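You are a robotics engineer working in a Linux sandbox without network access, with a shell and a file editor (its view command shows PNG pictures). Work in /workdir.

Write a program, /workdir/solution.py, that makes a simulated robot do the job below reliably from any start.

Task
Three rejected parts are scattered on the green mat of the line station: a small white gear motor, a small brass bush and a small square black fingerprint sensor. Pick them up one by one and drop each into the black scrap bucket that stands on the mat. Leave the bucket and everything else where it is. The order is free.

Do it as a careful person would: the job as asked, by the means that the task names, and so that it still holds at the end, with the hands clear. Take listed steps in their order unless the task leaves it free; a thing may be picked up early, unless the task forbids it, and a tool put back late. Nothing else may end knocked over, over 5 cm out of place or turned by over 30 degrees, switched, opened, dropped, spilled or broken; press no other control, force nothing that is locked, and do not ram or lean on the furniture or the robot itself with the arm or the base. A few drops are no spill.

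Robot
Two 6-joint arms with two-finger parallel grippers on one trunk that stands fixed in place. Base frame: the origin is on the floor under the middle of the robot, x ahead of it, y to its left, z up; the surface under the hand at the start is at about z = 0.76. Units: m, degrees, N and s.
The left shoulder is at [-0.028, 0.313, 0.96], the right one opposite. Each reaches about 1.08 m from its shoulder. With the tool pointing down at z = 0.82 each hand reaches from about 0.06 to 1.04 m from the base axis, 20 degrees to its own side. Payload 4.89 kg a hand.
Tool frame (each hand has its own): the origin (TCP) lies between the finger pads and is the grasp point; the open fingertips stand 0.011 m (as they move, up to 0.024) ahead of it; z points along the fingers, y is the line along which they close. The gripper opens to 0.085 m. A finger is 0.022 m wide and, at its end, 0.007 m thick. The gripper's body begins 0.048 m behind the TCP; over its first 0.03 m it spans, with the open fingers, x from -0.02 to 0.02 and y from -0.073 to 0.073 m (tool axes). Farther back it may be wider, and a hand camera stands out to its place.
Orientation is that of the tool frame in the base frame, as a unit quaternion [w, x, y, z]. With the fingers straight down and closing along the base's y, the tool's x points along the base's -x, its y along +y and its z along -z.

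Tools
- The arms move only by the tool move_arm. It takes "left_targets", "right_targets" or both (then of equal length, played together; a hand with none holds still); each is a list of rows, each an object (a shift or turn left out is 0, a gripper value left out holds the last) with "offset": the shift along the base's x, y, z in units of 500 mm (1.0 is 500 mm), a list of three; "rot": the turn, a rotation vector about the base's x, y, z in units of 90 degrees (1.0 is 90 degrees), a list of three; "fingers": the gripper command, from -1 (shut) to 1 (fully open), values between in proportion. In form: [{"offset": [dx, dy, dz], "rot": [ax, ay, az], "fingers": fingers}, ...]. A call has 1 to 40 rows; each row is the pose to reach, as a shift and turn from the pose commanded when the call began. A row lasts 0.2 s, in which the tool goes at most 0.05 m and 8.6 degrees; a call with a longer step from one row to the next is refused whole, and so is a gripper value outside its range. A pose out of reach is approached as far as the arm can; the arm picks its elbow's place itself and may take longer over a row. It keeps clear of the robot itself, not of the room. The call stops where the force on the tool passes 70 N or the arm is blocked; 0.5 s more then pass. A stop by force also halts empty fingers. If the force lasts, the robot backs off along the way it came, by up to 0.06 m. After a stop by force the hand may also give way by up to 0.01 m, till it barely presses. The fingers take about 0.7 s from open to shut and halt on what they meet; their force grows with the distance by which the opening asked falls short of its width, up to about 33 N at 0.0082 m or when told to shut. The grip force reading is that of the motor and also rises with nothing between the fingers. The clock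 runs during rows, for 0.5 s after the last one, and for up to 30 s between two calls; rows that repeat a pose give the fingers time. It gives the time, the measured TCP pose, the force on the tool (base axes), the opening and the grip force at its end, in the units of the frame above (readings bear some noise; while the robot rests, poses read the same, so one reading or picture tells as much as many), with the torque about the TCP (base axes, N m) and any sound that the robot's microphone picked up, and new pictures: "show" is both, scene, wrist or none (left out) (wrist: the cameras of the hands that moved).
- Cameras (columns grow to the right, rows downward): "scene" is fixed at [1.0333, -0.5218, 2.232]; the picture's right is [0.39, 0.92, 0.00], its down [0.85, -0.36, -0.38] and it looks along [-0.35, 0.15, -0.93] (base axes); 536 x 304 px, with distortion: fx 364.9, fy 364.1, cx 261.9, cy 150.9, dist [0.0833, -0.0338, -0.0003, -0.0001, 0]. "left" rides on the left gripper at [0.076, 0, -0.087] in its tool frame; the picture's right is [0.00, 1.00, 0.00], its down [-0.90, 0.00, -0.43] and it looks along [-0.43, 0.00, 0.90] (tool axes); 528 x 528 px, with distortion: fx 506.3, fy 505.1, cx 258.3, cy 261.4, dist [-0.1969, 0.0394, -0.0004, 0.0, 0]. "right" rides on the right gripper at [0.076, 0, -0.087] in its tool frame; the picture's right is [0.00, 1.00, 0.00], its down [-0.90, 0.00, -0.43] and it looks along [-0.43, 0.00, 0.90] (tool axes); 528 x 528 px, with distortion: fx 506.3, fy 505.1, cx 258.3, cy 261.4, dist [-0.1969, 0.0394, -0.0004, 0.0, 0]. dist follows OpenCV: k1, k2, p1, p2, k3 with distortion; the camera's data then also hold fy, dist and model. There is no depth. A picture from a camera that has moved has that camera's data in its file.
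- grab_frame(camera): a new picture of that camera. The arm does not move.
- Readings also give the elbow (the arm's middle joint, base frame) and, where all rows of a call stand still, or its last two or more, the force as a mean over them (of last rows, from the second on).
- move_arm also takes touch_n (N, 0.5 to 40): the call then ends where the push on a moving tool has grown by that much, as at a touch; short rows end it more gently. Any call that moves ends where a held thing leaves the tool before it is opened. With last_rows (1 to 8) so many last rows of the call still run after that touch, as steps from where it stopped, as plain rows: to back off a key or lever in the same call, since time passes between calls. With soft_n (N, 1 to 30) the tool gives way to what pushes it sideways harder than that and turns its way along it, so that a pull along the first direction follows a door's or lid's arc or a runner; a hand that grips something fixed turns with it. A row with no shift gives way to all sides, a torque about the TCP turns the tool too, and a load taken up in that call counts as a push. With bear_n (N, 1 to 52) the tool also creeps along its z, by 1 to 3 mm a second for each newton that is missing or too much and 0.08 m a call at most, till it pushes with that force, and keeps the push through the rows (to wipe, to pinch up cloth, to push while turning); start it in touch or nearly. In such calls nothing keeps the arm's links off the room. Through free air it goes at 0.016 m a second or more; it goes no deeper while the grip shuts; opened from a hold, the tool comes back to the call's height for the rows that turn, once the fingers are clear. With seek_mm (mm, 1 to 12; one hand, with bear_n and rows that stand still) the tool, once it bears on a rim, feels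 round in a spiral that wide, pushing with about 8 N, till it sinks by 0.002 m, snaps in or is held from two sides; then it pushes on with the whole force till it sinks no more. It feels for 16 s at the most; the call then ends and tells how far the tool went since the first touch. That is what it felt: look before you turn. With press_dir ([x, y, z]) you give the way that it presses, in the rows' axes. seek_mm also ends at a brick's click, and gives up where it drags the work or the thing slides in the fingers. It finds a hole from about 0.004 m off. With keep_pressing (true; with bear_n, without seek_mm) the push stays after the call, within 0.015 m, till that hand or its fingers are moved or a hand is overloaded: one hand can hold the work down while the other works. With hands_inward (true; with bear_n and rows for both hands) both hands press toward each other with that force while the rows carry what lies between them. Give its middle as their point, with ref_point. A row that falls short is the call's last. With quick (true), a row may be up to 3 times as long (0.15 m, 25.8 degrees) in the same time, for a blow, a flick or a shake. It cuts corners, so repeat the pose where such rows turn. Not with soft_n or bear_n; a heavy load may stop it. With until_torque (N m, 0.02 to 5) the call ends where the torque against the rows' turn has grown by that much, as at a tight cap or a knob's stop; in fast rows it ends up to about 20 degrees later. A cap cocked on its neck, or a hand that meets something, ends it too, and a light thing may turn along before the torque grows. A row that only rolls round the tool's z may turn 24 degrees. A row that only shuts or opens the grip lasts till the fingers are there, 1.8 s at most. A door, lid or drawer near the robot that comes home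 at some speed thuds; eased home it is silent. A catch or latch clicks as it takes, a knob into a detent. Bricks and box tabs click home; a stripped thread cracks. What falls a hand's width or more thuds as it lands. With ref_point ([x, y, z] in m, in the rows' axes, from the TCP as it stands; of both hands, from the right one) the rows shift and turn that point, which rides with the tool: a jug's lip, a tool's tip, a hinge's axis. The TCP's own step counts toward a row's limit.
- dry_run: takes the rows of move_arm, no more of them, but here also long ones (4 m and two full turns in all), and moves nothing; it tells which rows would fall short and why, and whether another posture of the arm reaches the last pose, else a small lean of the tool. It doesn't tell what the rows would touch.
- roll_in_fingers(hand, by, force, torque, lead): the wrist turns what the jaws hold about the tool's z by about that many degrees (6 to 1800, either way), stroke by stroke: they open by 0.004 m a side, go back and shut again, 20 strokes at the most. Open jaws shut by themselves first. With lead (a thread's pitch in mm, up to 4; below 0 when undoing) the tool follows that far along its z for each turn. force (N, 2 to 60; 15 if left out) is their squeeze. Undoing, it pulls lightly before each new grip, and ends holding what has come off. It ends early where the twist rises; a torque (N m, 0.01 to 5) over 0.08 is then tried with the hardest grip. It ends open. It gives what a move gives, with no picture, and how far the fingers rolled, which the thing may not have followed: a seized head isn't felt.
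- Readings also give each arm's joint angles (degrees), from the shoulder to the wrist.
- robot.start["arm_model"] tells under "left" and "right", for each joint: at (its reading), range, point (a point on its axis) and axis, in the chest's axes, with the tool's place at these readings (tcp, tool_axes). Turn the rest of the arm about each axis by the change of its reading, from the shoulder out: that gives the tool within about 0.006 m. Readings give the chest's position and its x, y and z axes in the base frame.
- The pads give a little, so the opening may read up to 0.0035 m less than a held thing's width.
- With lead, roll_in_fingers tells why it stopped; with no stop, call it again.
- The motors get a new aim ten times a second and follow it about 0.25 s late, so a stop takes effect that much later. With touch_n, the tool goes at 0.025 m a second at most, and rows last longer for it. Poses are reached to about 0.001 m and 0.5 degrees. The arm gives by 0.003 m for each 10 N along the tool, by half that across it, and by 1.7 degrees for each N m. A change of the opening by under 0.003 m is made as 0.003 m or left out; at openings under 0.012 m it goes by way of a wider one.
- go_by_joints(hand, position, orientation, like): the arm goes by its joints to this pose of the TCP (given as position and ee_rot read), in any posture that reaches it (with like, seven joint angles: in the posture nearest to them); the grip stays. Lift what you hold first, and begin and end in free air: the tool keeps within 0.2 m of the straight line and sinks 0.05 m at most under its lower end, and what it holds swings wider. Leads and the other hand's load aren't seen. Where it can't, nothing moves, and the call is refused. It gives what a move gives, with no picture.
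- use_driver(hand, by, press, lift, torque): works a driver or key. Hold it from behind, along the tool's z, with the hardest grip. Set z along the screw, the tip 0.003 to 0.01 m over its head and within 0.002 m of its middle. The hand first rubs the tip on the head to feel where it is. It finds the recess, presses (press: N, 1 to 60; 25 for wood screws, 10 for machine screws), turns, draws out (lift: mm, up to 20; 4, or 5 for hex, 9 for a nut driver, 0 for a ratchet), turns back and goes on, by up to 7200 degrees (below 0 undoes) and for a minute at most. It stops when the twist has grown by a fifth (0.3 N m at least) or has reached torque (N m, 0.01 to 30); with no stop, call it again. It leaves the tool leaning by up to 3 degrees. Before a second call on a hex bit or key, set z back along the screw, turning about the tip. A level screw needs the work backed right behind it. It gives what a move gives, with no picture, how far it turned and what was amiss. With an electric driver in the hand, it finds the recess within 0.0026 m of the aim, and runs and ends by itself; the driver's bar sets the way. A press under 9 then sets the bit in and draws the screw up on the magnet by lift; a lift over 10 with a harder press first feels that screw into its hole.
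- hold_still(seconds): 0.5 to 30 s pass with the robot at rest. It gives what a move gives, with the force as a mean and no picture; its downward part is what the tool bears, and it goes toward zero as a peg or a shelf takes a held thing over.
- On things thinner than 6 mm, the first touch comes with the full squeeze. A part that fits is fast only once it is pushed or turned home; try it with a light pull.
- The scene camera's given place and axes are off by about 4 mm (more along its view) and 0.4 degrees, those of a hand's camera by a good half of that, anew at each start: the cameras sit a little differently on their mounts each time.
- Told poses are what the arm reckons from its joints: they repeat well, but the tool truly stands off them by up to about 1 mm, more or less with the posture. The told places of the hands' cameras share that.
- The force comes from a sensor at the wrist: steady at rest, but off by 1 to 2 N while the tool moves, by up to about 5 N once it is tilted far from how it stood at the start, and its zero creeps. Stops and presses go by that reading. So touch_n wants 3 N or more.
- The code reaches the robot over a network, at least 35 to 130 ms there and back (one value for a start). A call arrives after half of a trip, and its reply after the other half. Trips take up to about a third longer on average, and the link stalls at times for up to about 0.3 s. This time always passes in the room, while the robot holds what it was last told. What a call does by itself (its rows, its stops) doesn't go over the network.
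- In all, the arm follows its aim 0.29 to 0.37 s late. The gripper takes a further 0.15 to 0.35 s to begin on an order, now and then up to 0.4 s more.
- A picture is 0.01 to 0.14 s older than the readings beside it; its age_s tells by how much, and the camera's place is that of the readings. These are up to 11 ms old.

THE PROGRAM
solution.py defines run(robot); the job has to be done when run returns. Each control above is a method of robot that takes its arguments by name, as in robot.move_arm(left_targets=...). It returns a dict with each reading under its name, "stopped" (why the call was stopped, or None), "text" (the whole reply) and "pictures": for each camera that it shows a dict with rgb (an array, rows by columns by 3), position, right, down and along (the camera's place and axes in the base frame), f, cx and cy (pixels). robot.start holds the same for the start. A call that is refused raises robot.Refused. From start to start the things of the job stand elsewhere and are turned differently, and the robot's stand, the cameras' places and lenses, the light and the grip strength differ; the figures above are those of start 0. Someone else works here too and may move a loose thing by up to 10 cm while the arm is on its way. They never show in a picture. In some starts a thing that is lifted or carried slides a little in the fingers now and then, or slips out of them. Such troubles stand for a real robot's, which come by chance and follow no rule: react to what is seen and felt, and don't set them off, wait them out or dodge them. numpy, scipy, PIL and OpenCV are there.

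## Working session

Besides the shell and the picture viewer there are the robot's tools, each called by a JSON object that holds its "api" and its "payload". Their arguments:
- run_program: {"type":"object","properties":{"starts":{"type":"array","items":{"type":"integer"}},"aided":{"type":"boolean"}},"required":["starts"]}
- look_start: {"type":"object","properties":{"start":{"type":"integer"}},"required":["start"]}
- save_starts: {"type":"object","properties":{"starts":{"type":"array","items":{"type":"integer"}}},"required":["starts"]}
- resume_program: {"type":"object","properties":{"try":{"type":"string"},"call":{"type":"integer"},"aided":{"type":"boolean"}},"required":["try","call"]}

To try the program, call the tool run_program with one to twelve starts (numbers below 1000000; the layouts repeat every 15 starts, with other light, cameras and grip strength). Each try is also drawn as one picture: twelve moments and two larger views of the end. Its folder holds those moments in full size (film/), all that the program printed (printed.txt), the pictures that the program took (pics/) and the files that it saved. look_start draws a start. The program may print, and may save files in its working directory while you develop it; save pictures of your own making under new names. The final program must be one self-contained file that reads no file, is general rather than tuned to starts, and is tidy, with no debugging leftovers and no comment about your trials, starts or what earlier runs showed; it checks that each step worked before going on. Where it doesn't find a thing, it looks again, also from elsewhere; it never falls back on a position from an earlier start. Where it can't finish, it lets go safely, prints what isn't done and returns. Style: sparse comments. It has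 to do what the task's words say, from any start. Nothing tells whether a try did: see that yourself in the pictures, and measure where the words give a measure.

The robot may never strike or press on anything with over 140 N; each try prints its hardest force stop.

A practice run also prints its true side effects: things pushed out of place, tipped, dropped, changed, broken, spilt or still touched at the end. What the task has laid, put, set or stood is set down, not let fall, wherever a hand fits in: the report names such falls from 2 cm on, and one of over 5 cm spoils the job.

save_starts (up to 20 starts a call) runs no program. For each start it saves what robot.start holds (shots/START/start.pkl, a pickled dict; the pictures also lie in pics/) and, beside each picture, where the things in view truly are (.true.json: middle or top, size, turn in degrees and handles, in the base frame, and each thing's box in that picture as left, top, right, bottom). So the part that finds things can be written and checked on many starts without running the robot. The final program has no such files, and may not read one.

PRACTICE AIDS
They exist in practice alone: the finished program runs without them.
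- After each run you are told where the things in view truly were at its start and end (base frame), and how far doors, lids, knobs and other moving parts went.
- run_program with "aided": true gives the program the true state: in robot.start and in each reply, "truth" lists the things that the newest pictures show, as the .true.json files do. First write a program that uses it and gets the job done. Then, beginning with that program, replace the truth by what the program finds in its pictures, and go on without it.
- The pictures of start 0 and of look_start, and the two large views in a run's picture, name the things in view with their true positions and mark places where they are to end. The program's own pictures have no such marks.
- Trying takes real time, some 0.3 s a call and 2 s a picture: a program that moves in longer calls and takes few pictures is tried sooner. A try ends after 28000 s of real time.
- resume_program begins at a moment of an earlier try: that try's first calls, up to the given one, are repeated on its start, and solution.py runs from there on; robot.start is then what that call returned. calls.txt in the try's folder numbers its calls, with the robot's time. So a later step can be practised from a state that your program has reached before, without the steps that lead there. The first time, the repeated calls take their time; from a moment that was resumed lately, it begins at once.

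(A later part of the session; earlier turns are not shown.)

View /workdir/dev/m0.png

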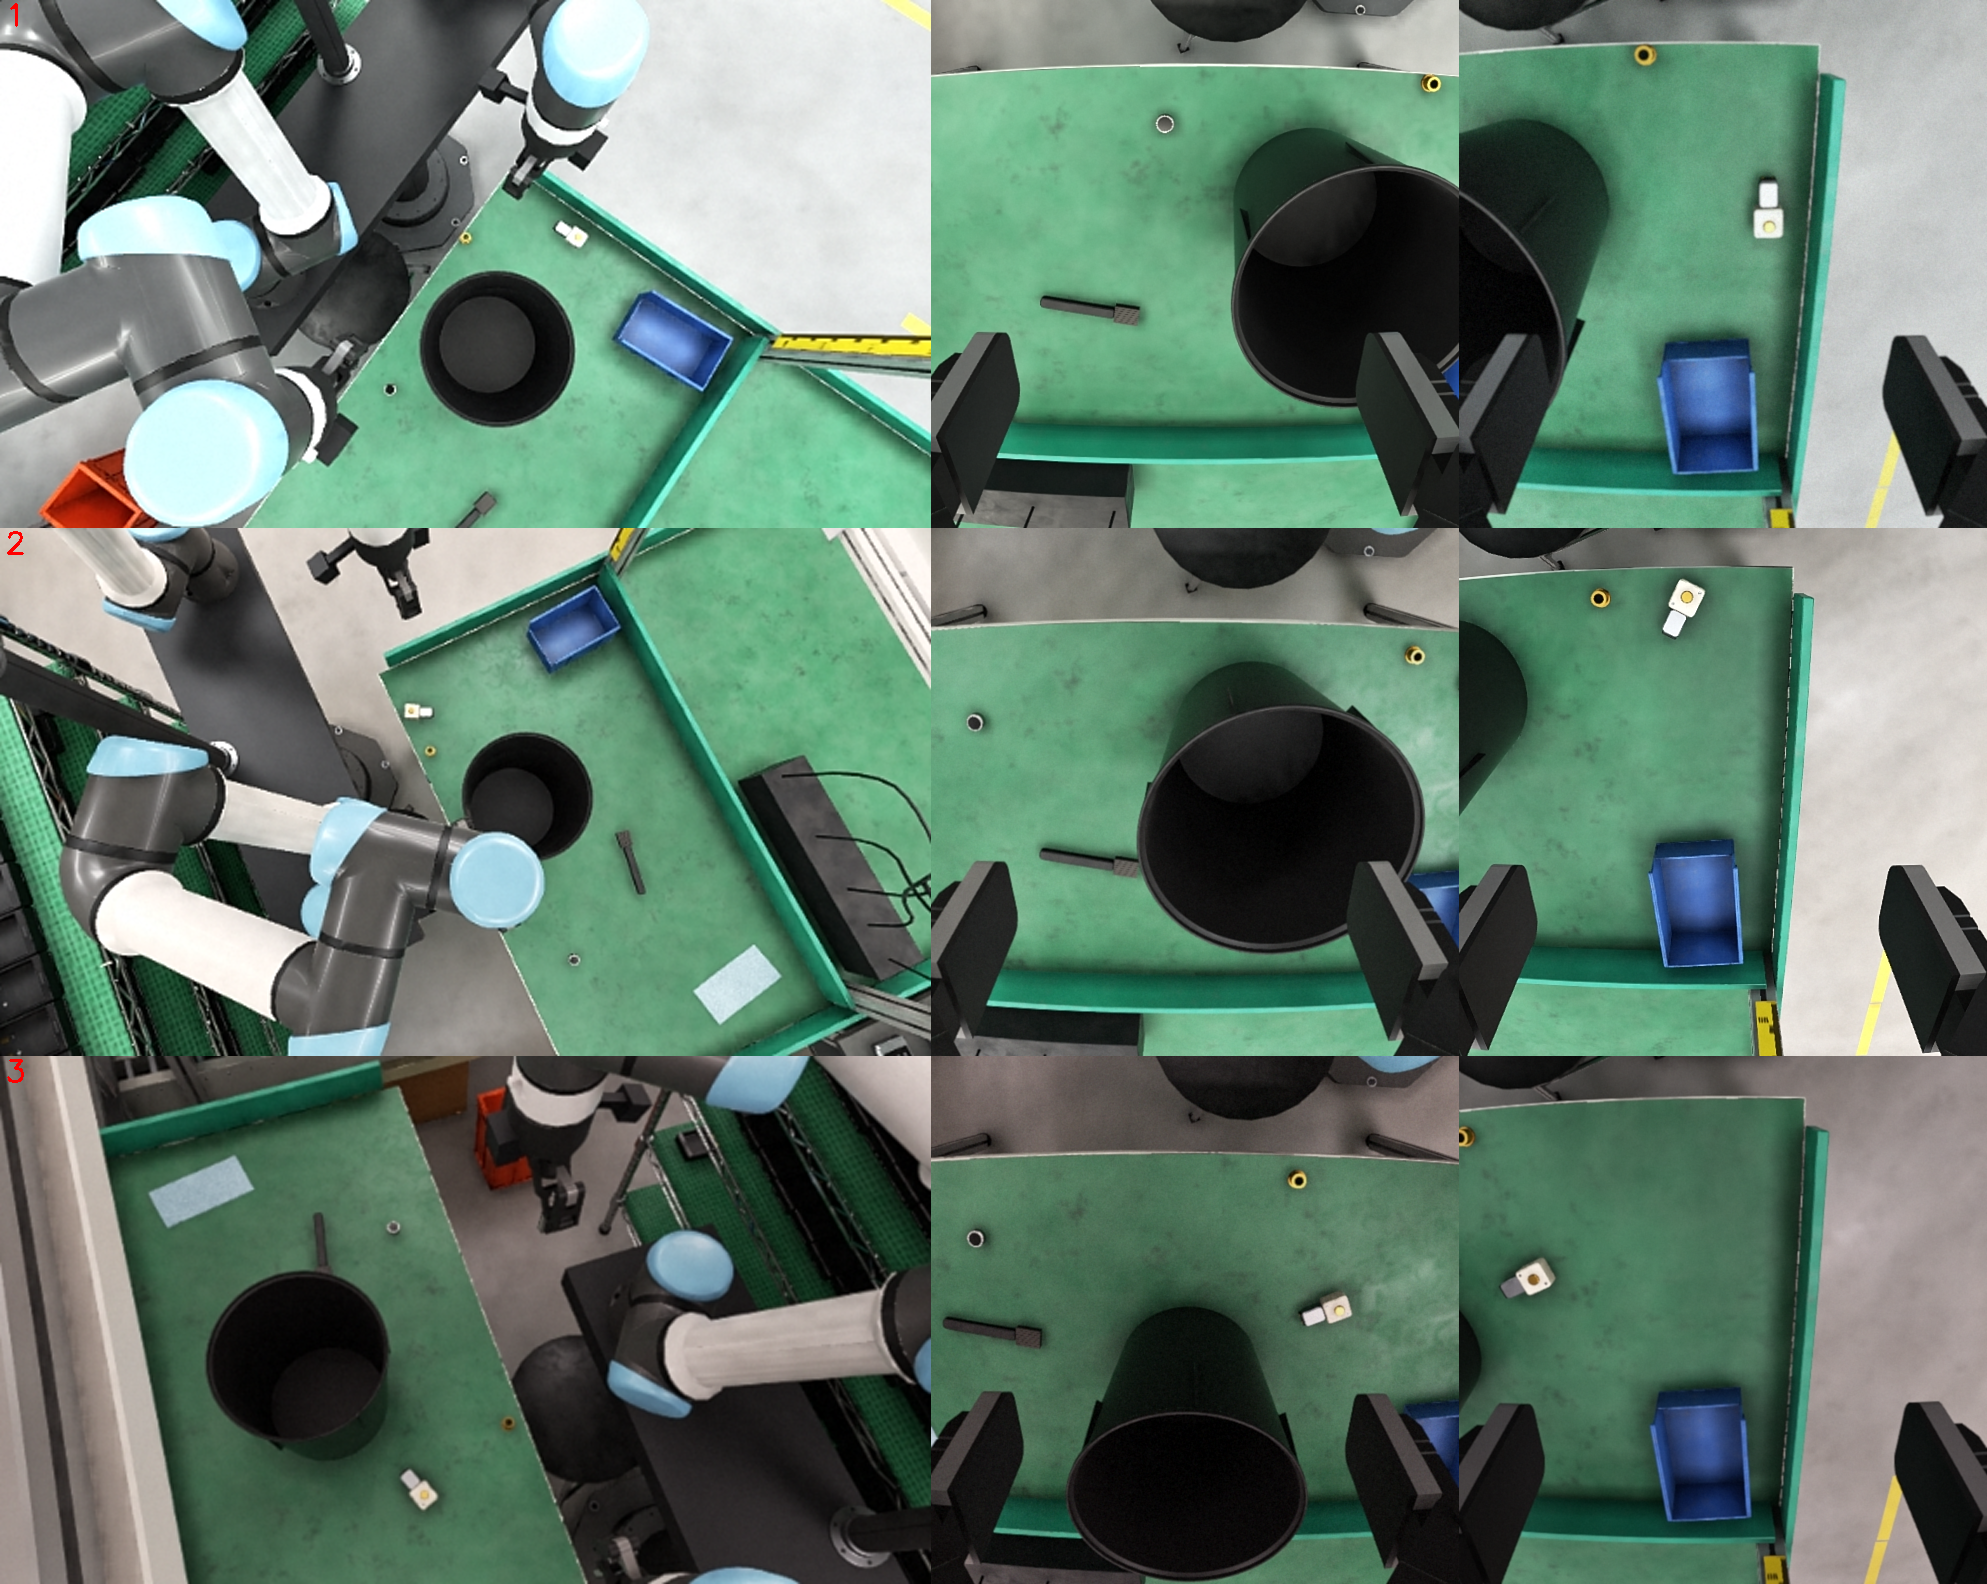

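View /workdir/dev/m1.png

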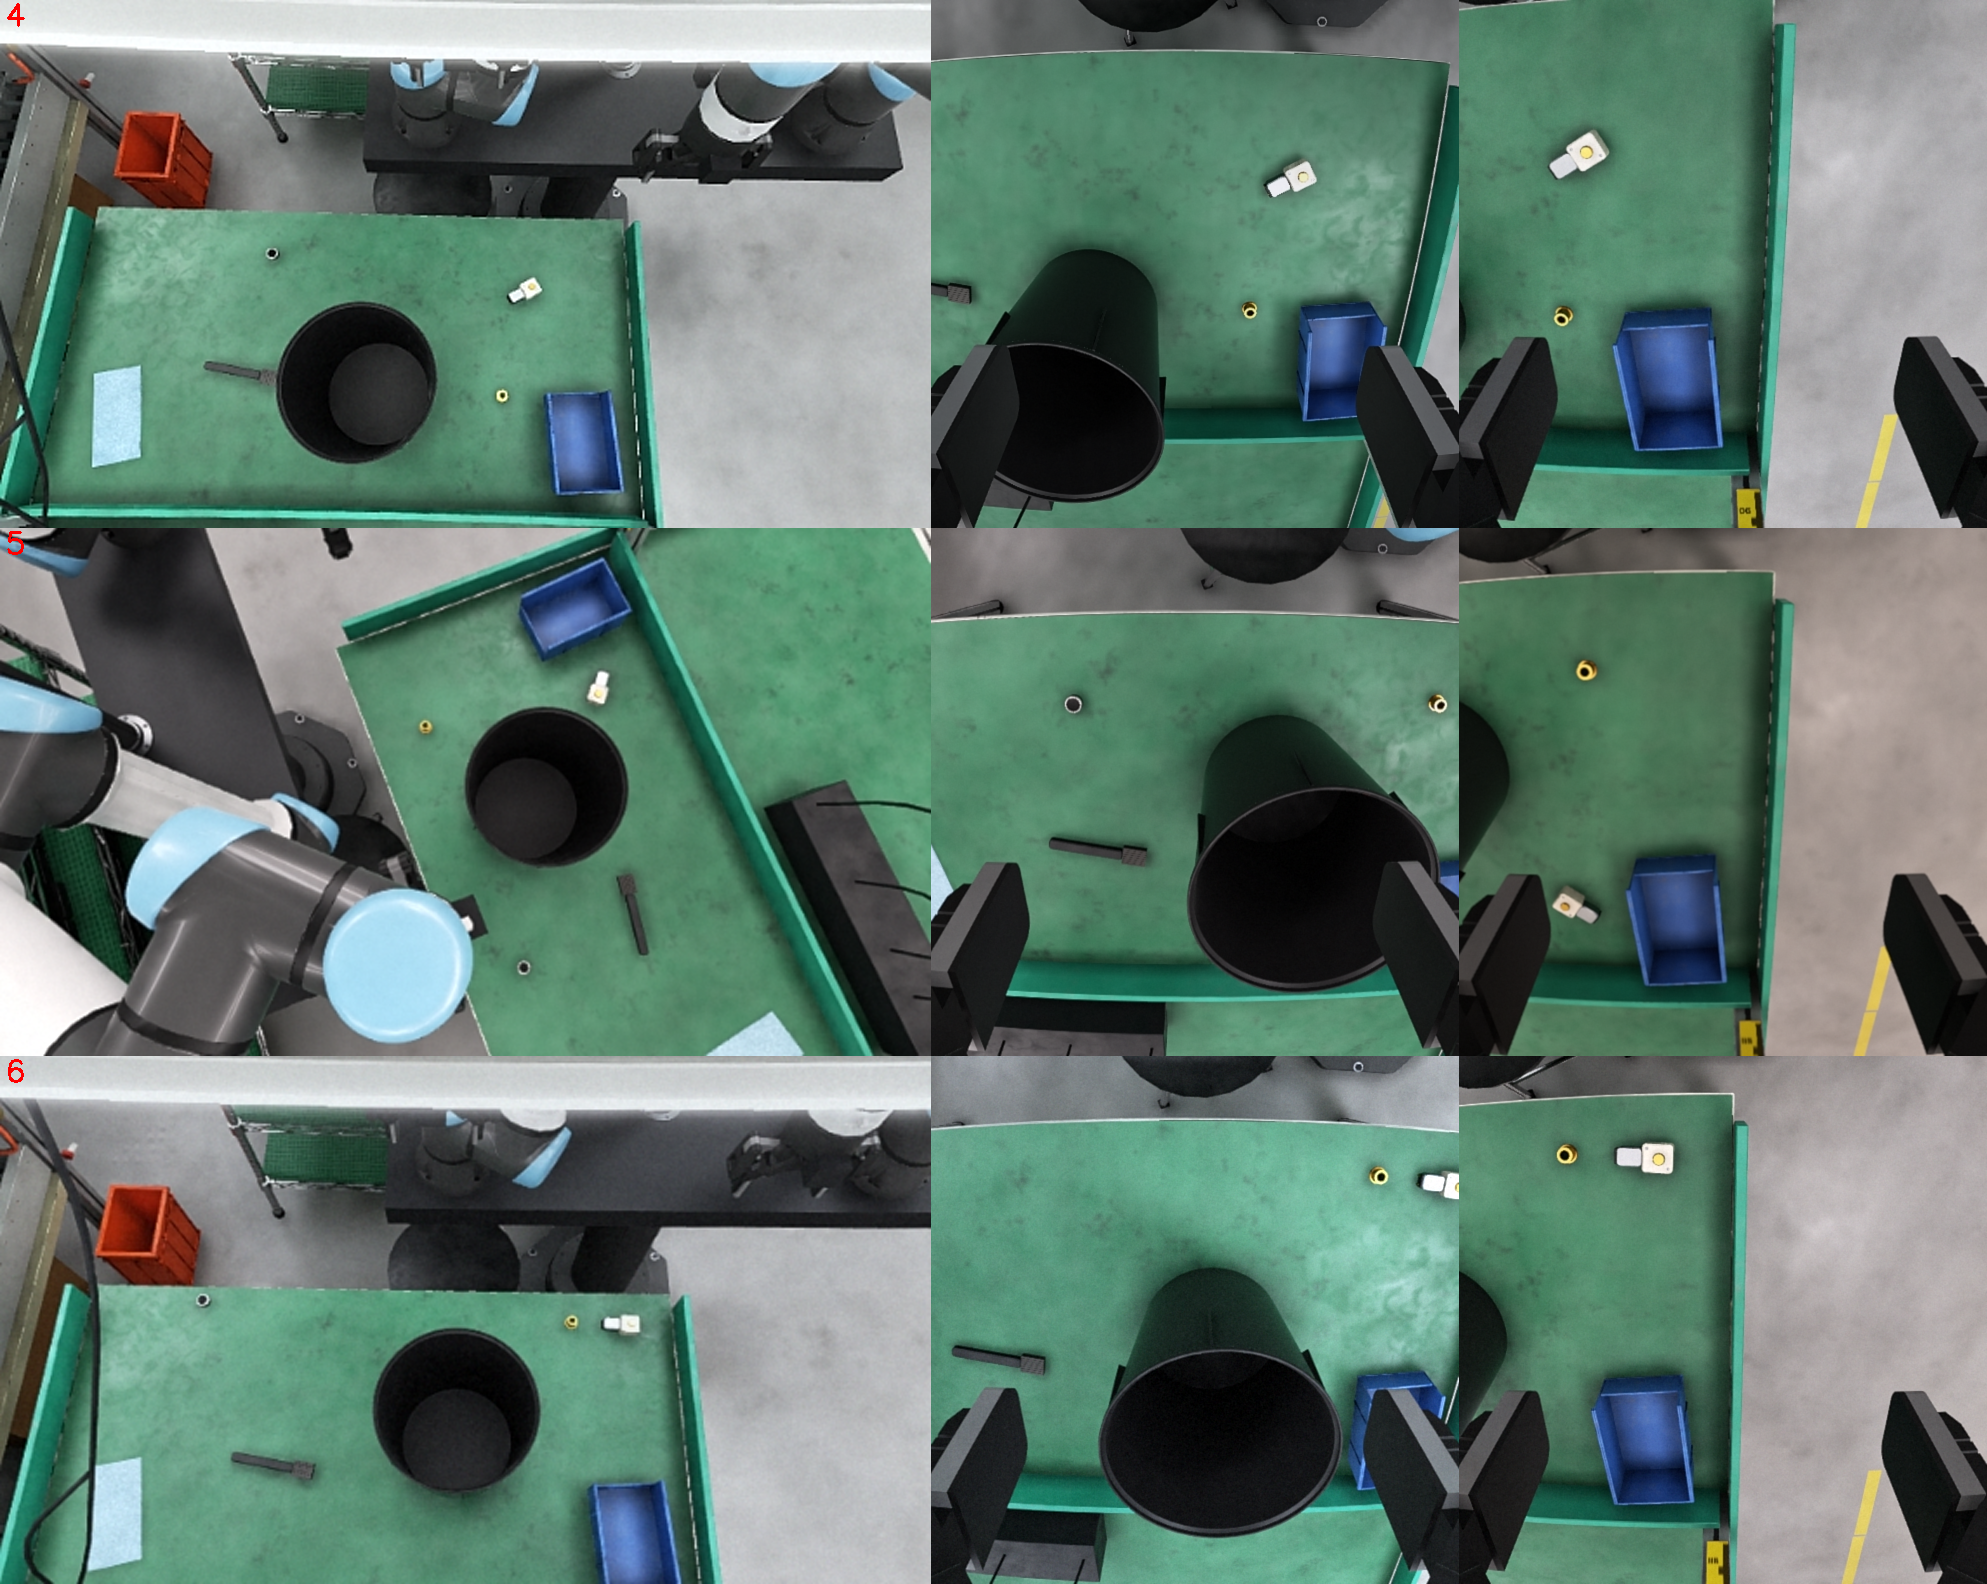

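View /workdir/dev/m2.png

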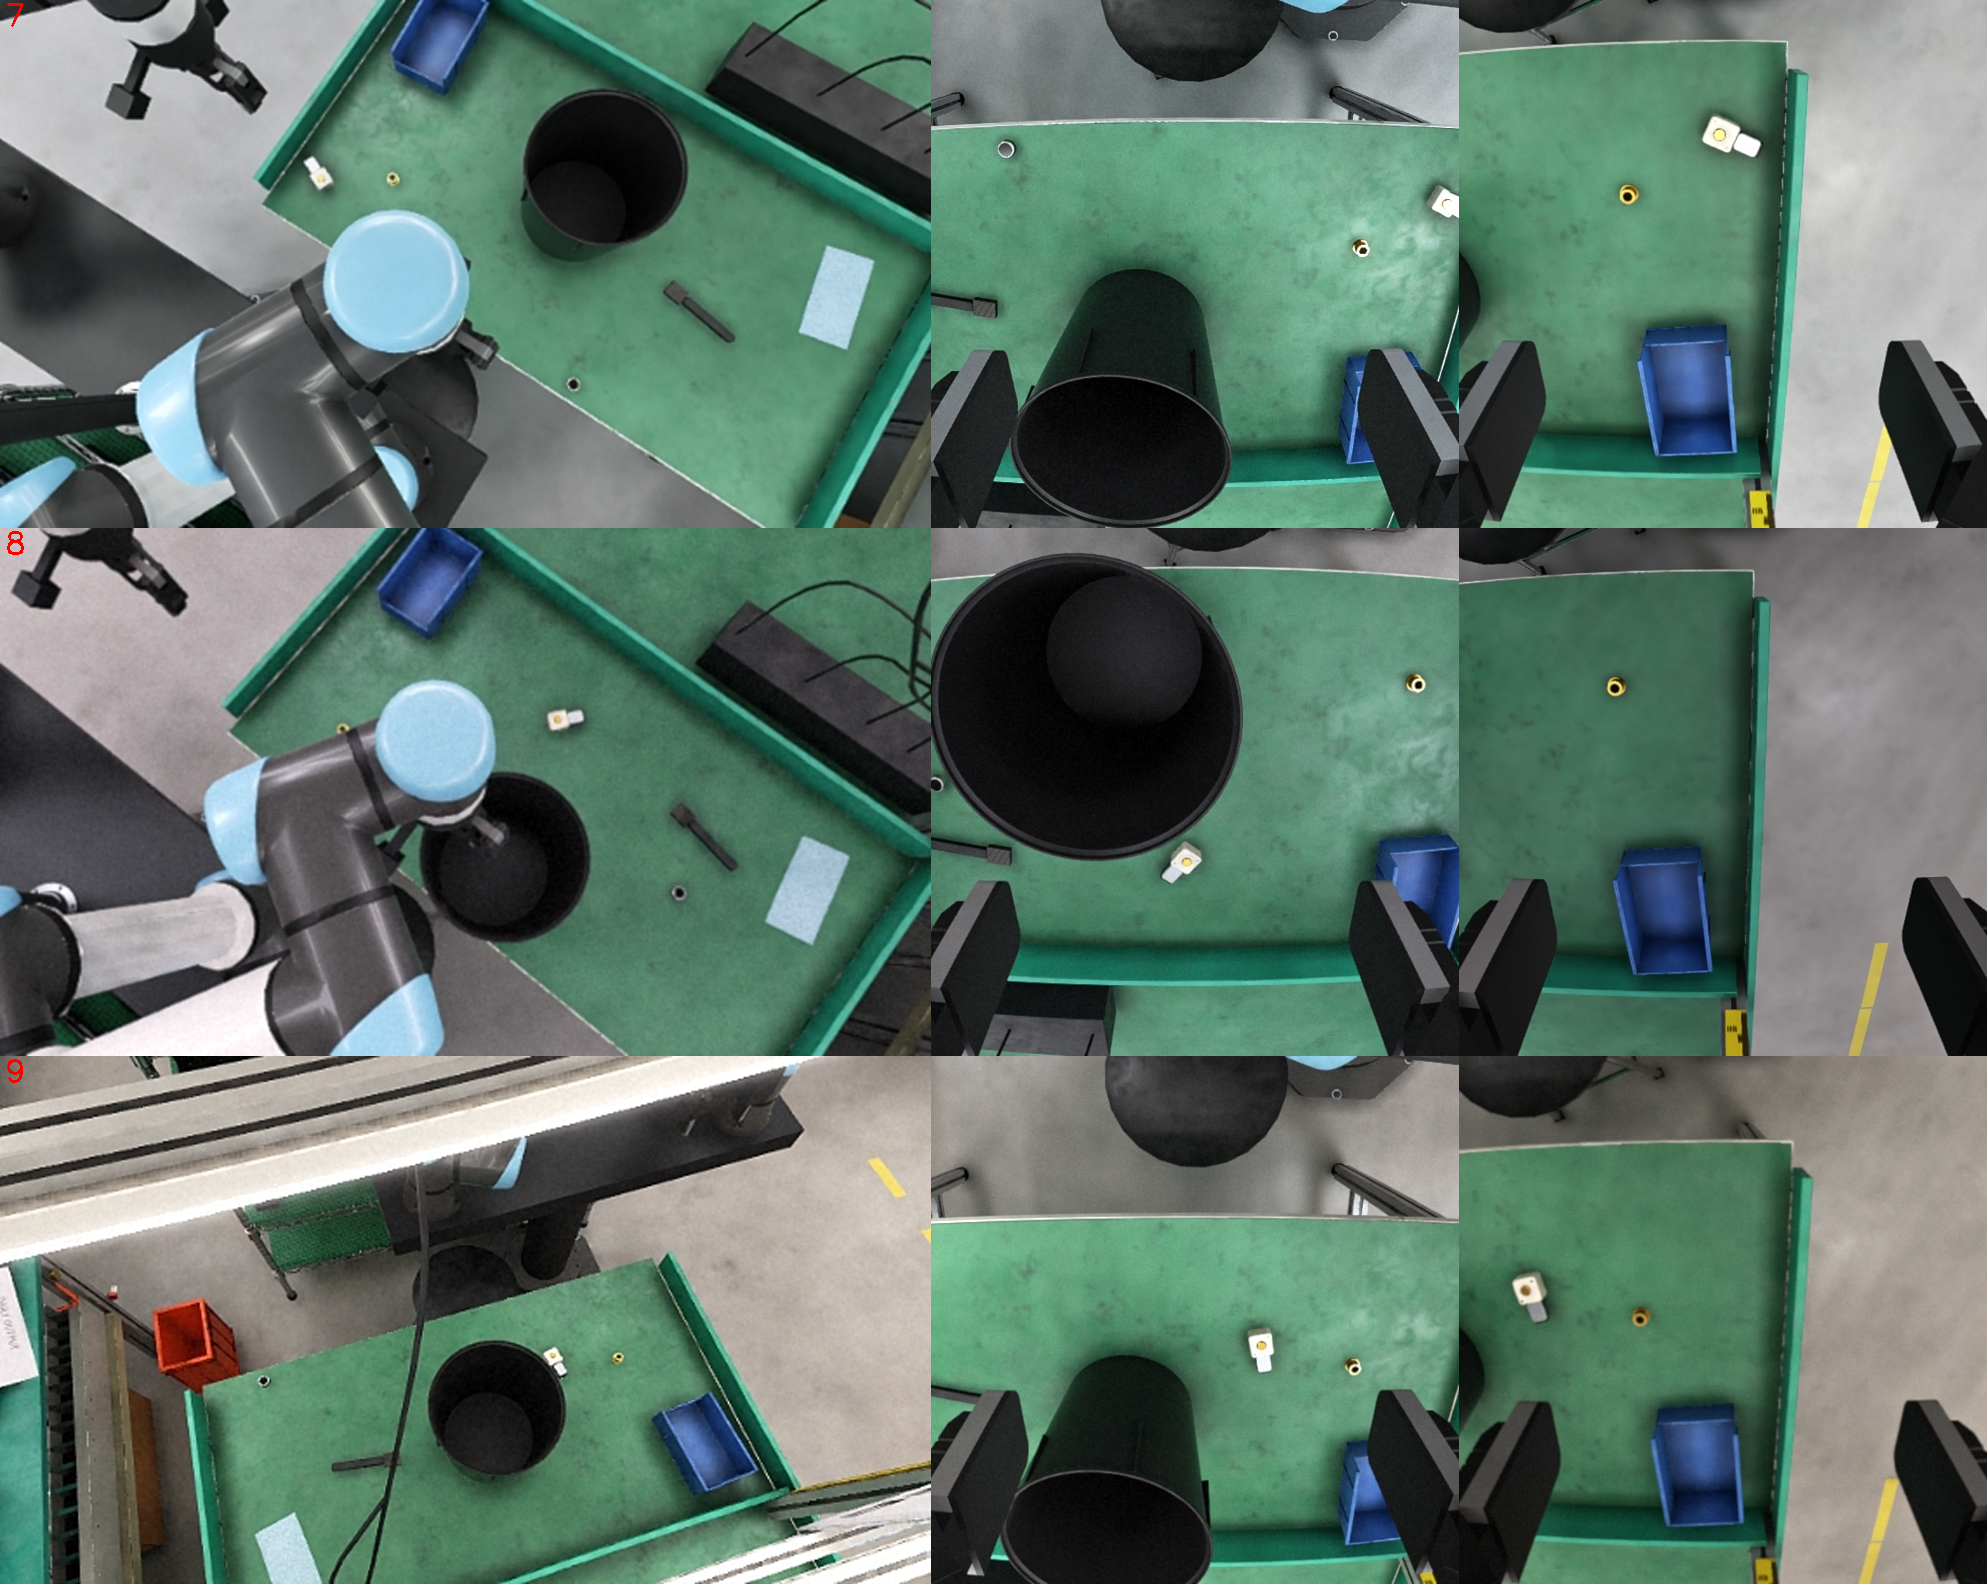

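View /workdir/dev/m3.png

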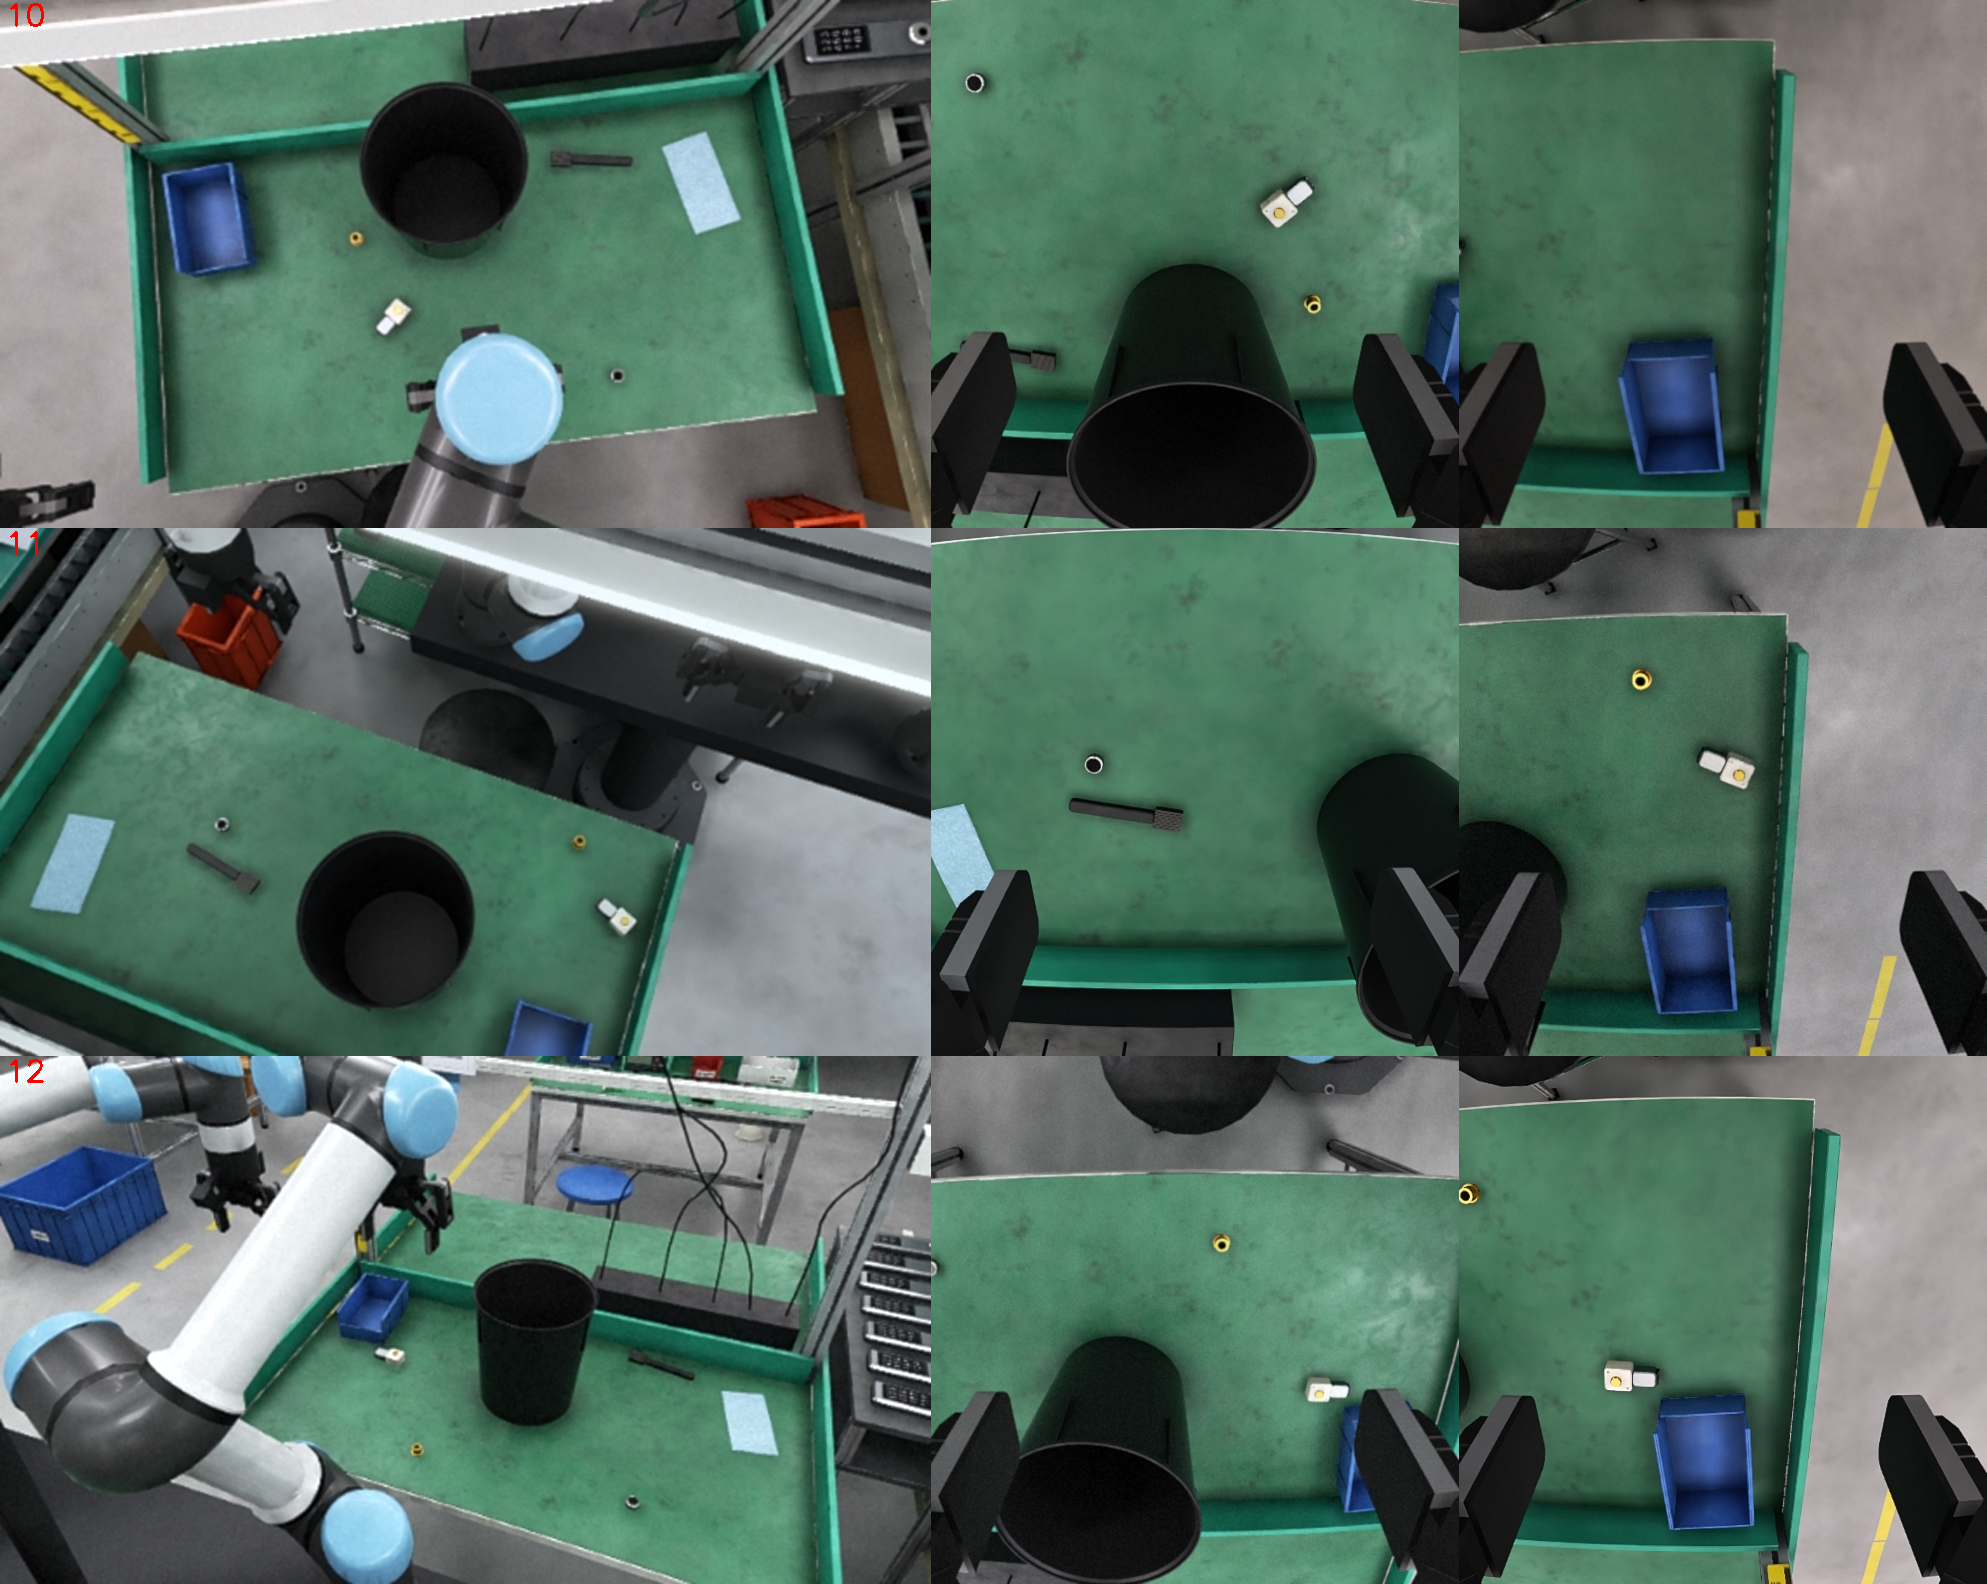

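View /workdir/dev/m4.png

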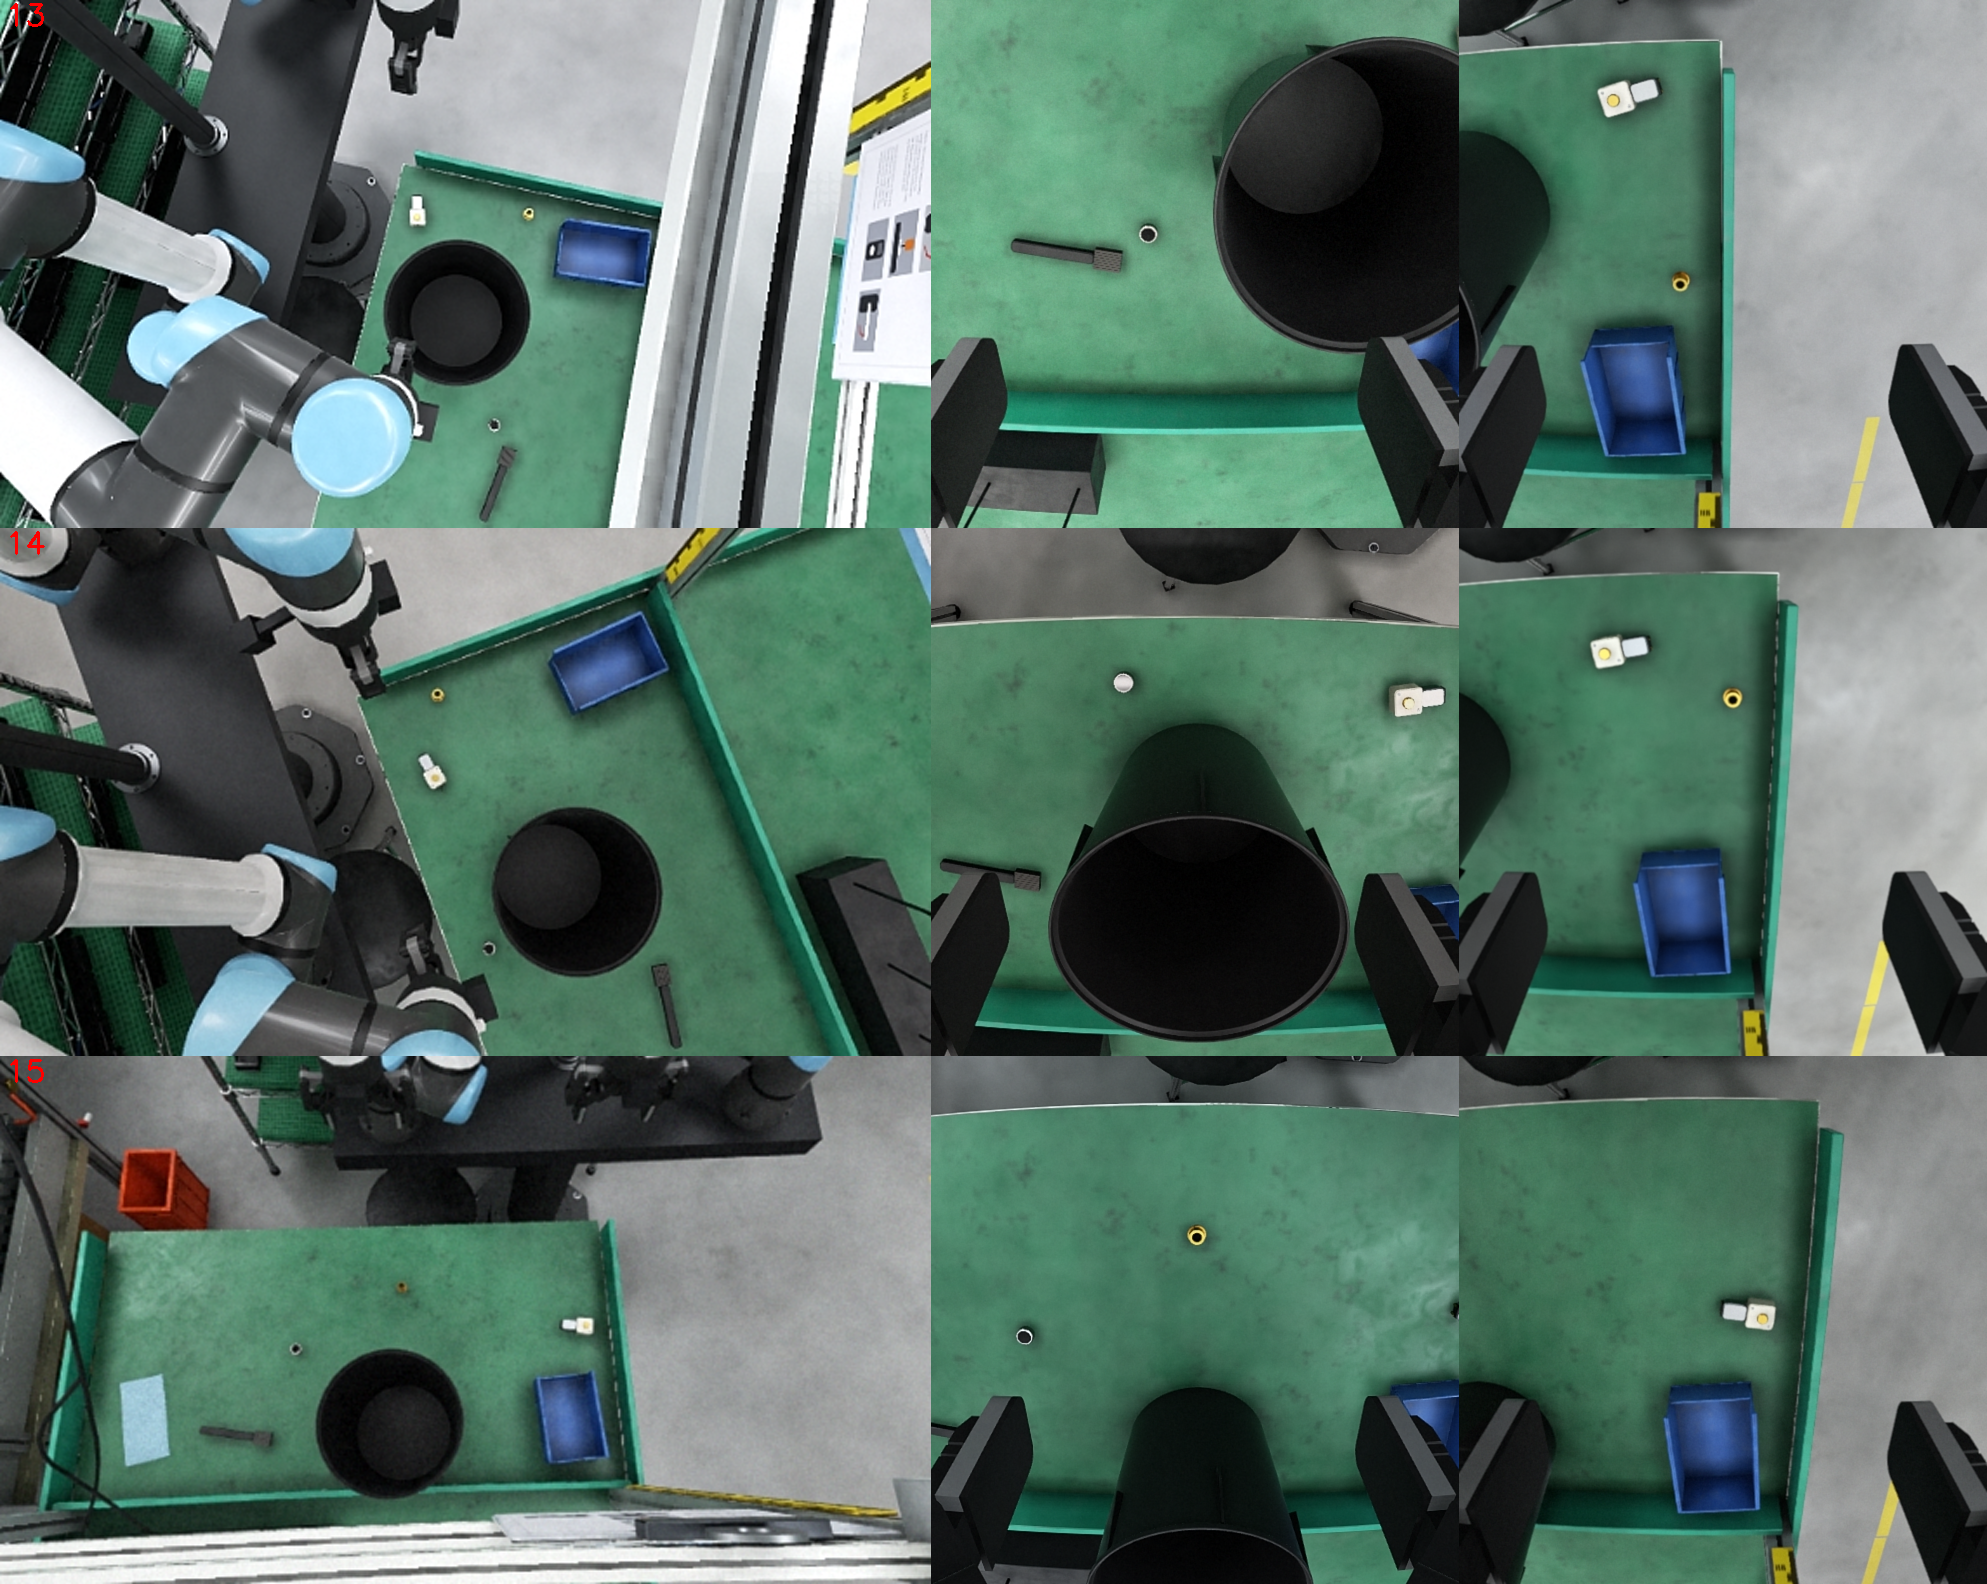

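```bash
cd /workdir; cat > dev/probe_head.py <<'E'
import numpy as np, pickle
from scipy.spatial.transform import Rotation as Rot
DOWN=np.diag([-1.,1,-1])
def ori(yaw=0,tilt=0,side=0):
    return Rot.from_euler('z',yaw,degrees=True).as_matrix()@DOWN@Rot.from_euler('y',tilt,degrees=True).as_matrix()@Rot.from_euler('x',side,degrees=True).as_matrix()
class H:
    def __init__(s,robot): s.r=robot; s.last=robot.start; s.log=[]
    def pose(s,h):
        q=s.last[h+'_ee_rot']; return np.array(s.last[h+'_position']),Rot.from_quat([*q[1:],q[0]]).as_matrix()
    def go(s,h,p,R=None,w=None,show=None,**k):
        p0,R0=s.pose(h); R=R0 if R is None else R
        d=np.array(p)-p0; rv=Rot.from_matrix(R@R0.T).as_rotvec()
        n=int(max(1,np.ceil(np.linalg.norm(d)/.04),np.ceil(np.degrees(np.linalg.norm(rv))/7)))
        rows=[dict(offset=list(d*t/.5),rot=list(rv*t/(np.pi/2))) for t in list(np.arange(1,n+1)/n)+[1,1]]
        if w is not None:
            for r in rows: r['fingers']=w
        if show: k['show']=show
        s.last=s.r.move_arm(**{h+'_targets':rows},**k)
        print(h,np.round(p,4),'->',s.last[h+'_position'],s.last['stopped'],s.last[h+'_opening'],s.last[h+'_ft_force'],s.last[h+'_joint angles'],s.last['time_s'])
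        return s.last
    def snap(s,c,name):
        o=s.r.grab_frame(camera=c); s.log.append((name,o['pictures'][c],{k:v for k,v in s.last.items() if k!='pictures'})); return o
    def save(s): pickle.dump(s.log,open('log.pkl','wb'))
E
cat dev/probe_head.py > solution.py; cat >> solution.py <<'E'
def run(robot):
    h=H(robot)
    print(robot.start.get('truth'))
    print([a for a in dir(robot) if not a.startswith('_')])
    h.go('right',[.42,-.40,1.15],ori(0))
    o=h.go('left',[.42,-.10,1.22],ori(-90,0)); print(o['text'])
    h.go('left',[.42,-.12,1.2],ori(-90,-55))
    o=h.snap('left','hand_side'); print({k:v for k,v in o.items() if k!='pictures'})
    h.go('right',[.42,-.40,1.15],ori(90)); h.snap('left','hand_front85')
    h.go('right',[.42,-.40,1.15],ori(90),w=0.1); h.go('right',[.42,-.40,1.15]); h.snap('left','hand_front45')
    h.go('right',[.42,-.40,1.15],ori(-60),w=1); h.snap('left','hand_back')
    h.go('left',[.40,.15,1.22],ori(-90,-55))
    h.snap('left','far')
    h.go('left',[.40,.15,1.25],ori(-35,-75))
    h.snap('left','over1')
    h.go('left',[.40,.15,1.3],ori(-60,-75))
    h.snap('left','over2')
    h.go('left',[.40,.15,1.2],ori(0,0))
    h.go('right',[.42,-.40,1.15],ori(0))
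    for z in (.9,.83):
        h.go('right',[.471,-.403,z],ori(0)); h.snap('right','bush')
    h.go('right',[.471,-.55,.95],ori(0))
    h.go('right',[.55,-.68,.95],ori(0))
    for z in (.9,.83):
        h.go('right',[.605,-.629,z],ori(0)); h.snap('right','sensor')
    h.go('right',[.58,-.629,.81],ori(0,-30)); h.snap('right','sensor_low')
    for w in (1,.2,-.4,-1):
        h.go('right',[.5,-.6,.80],ori(0),w=w); h.go('right',[.5,-.6,.80])
        o=h.go('right',[.5,-.6,.765],touch_n=4); print(o['text'])
        h.go('right',[.5,-.6,.80])
    h.go('left',[.573,-.024,1.0],ori(0))
    for z in (.92,.87):
        h.go('left',[.573,-.05,z],ori(0)); h.snap('left','motor')
    h.save()
E
```

```text
(no output)
```

{"api": "run_program", "payload": {"starts": [0], "aided": true}}

```text
start 0: the program ran to its end; ended at 81 s after 52 calls; force stops 0; side effects: none; picture: runs/002_start0/film.png
truly, at the start (base frame, m): gear motor middle [0.573, -0.024, 0.771], turned 173.0 degrees; scrap bin middle [0.786, -0.401, 0.895], turned 80.0 degrees; brass bush middle [0.471, -0.403, 0.768], turned -132.0 degrees; fingerprint sensor middle [0.605, -0.629, 0.766], turned -73.0 degrees
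truly, at the end (base frame, m): gear motor middle [0.573, -0.024, 0.771], turned 173.0 degrees; scrap bin middle [0.786, -0.401, 0.895], turned 80.0 degrees; brass bush middle [0.471, -0.403, 0.768], turned -132.0 degrees; fingerprint sensor middle [0.605, -0.629, 0.766], turned -73.0 degrees; parts bin middle [0.77, -0.065, 0.797], turned -86.0 degrees; antistatic brush middle [0.779, -0.742, 0.766], turned 80.0 degrees; blue wiping cloth middle [0.74, -0.928, 0.761], its own corners [[0.648, -0.905, 0.761], [0.65, -0.906, 0.762], [0.814, -0.874, 0.761], [0.814, -0.872, 0.761]], 53% lying open
0.181, -0.5071, 1.3579]
right joints allow a turn about the tool's z of: [210.0, -130.0]
chest position: [0.0001, -0.0001, 0.96]
chest axes: [[1.0, 0.0, 0.0], [0.0, 1.0, 0.0], [0.0, 0.0, 1.0]]
stopped in row 1 (right hand): the force on the tool changed by as much as was asked; the commanded pose now lies on the row's line, as far along as the tool got
right [ 0.5 -0.6  0.8] -> [0.5, -0.5997, 0.8003] None 0.0252 [0.0, 0.6, -1.3] [-38.5, 18.2, 0.0, 126.9, 145.1, 90.3, -38.4] 68.8
right [ 0.5 -0.6  0.8] -> [0.5005, -0.6009, 0.7994] None 0.0 [-1.7, 0.2, -0.9] [-38.7, 18.3, 0.0, 127.1, 145.5, 89.8, -38.7] 70.2
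right [ 0.5 -0.6  0.8] -> [0.4997, -0.6003, 0.8005] None 0.0 [-1.5, 0.2, -1.0] [-38.8, 18.0, 0.0, 127.2, 145.4, 89.8, -38.7] 71.5
right [ 0.5   -0.6    0.765] -> [0.5002, -0.6, 0.7832] stopped in row 1 (right hand): the force on the tool changed by as much as was asked; the commanded pose now lies on the row's line, as far along as the tool got 0.0 [-1.2, 0.8, 1.0] [-38.7, 20.5, 0.0, 127.7, 148.3, 89.9, -38.6] 73.2
time_s: 73.2
left_position: [0.4001, 0.1503, 1.2002]
left_ee_rot: [-0.001, 0.001, 1.0, 0.002]
left_ft_force: [0.0, -0.2, -0.1]
left_wrist_torque: [0.04, -0.01, -0.01]
left_opening: 0.0852
left_finger_force: 0.0
left_joint angles: [20.5, -9.9, 0.0, 90.5, 80.4, 90.1, 20.4]
left_elbow: [-0.0111, 0.4389, 1.3789]
right_position: [0.5002, -0.6, 0.7832]
right_ee_rot: [0.002, 0.0, 1.0, 0.0]
right_ft_force: [-1.2, 0.8, 1.0]
right_wrist_torque: [-0.07, -0.16, 0.01]
right_opening: 0.0
right_finger_force: 24.5
right_joint angles: [-38.7, 20.5, 0.0, 127.7, 148.3, 89.9, -38.6]
right_elbow: [0.1811, -0.5081, 1.3581]
right joints allow a turn about the tool's z of: [210.0, -130.0]
chest position: [0.0001, -0.0001, 0.96]
chest axes: [[1.0, 0.0, 0.0], [0.0, 1.0, 0.0], [0.0, 0.0, 1.0]]
stopped in row 1 (right hand): the force on the tool changed by as much as was asked; the commanded pose now lies on the row's line, as far along as the tool got
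right [ 0.5 -0.6  0.8] -> [0.4997, -0.5994, 0.7999] None 0.0 [-0.8, 1.0, -0.4] [-38.7, 18.1, 0.0, 127.2, 145.5, 89.8, -38.6] 74.6
left [ 0.573 -0.024  1.   ] -> [0.5726, -0.0243, 1.0002] None 0.0852 [0.2, 0.1, 0.6] [29.6, 26.1, 0.0, 78.6, 104.4, 90.1, 29.5] 77.3
left [ 0.573 -0.05   0.92 ] -> [0.5727, -0.05, 0.9198] None 0.0852 [0.0, -0.3, 0.9] [31.5, 31.7, 0.0, 82.4, 114.5, 90.1, 31.4] 79.1
left [ 0.573 -0.05   0.87 ] -> [0.5732, -0.05, 0.8701] None 0.0852 [-0.1, 0.1, 0.5] [31.3, 35.0, 0.0, 85.0, 119.9, 89.7, 31.6] 80.7
```

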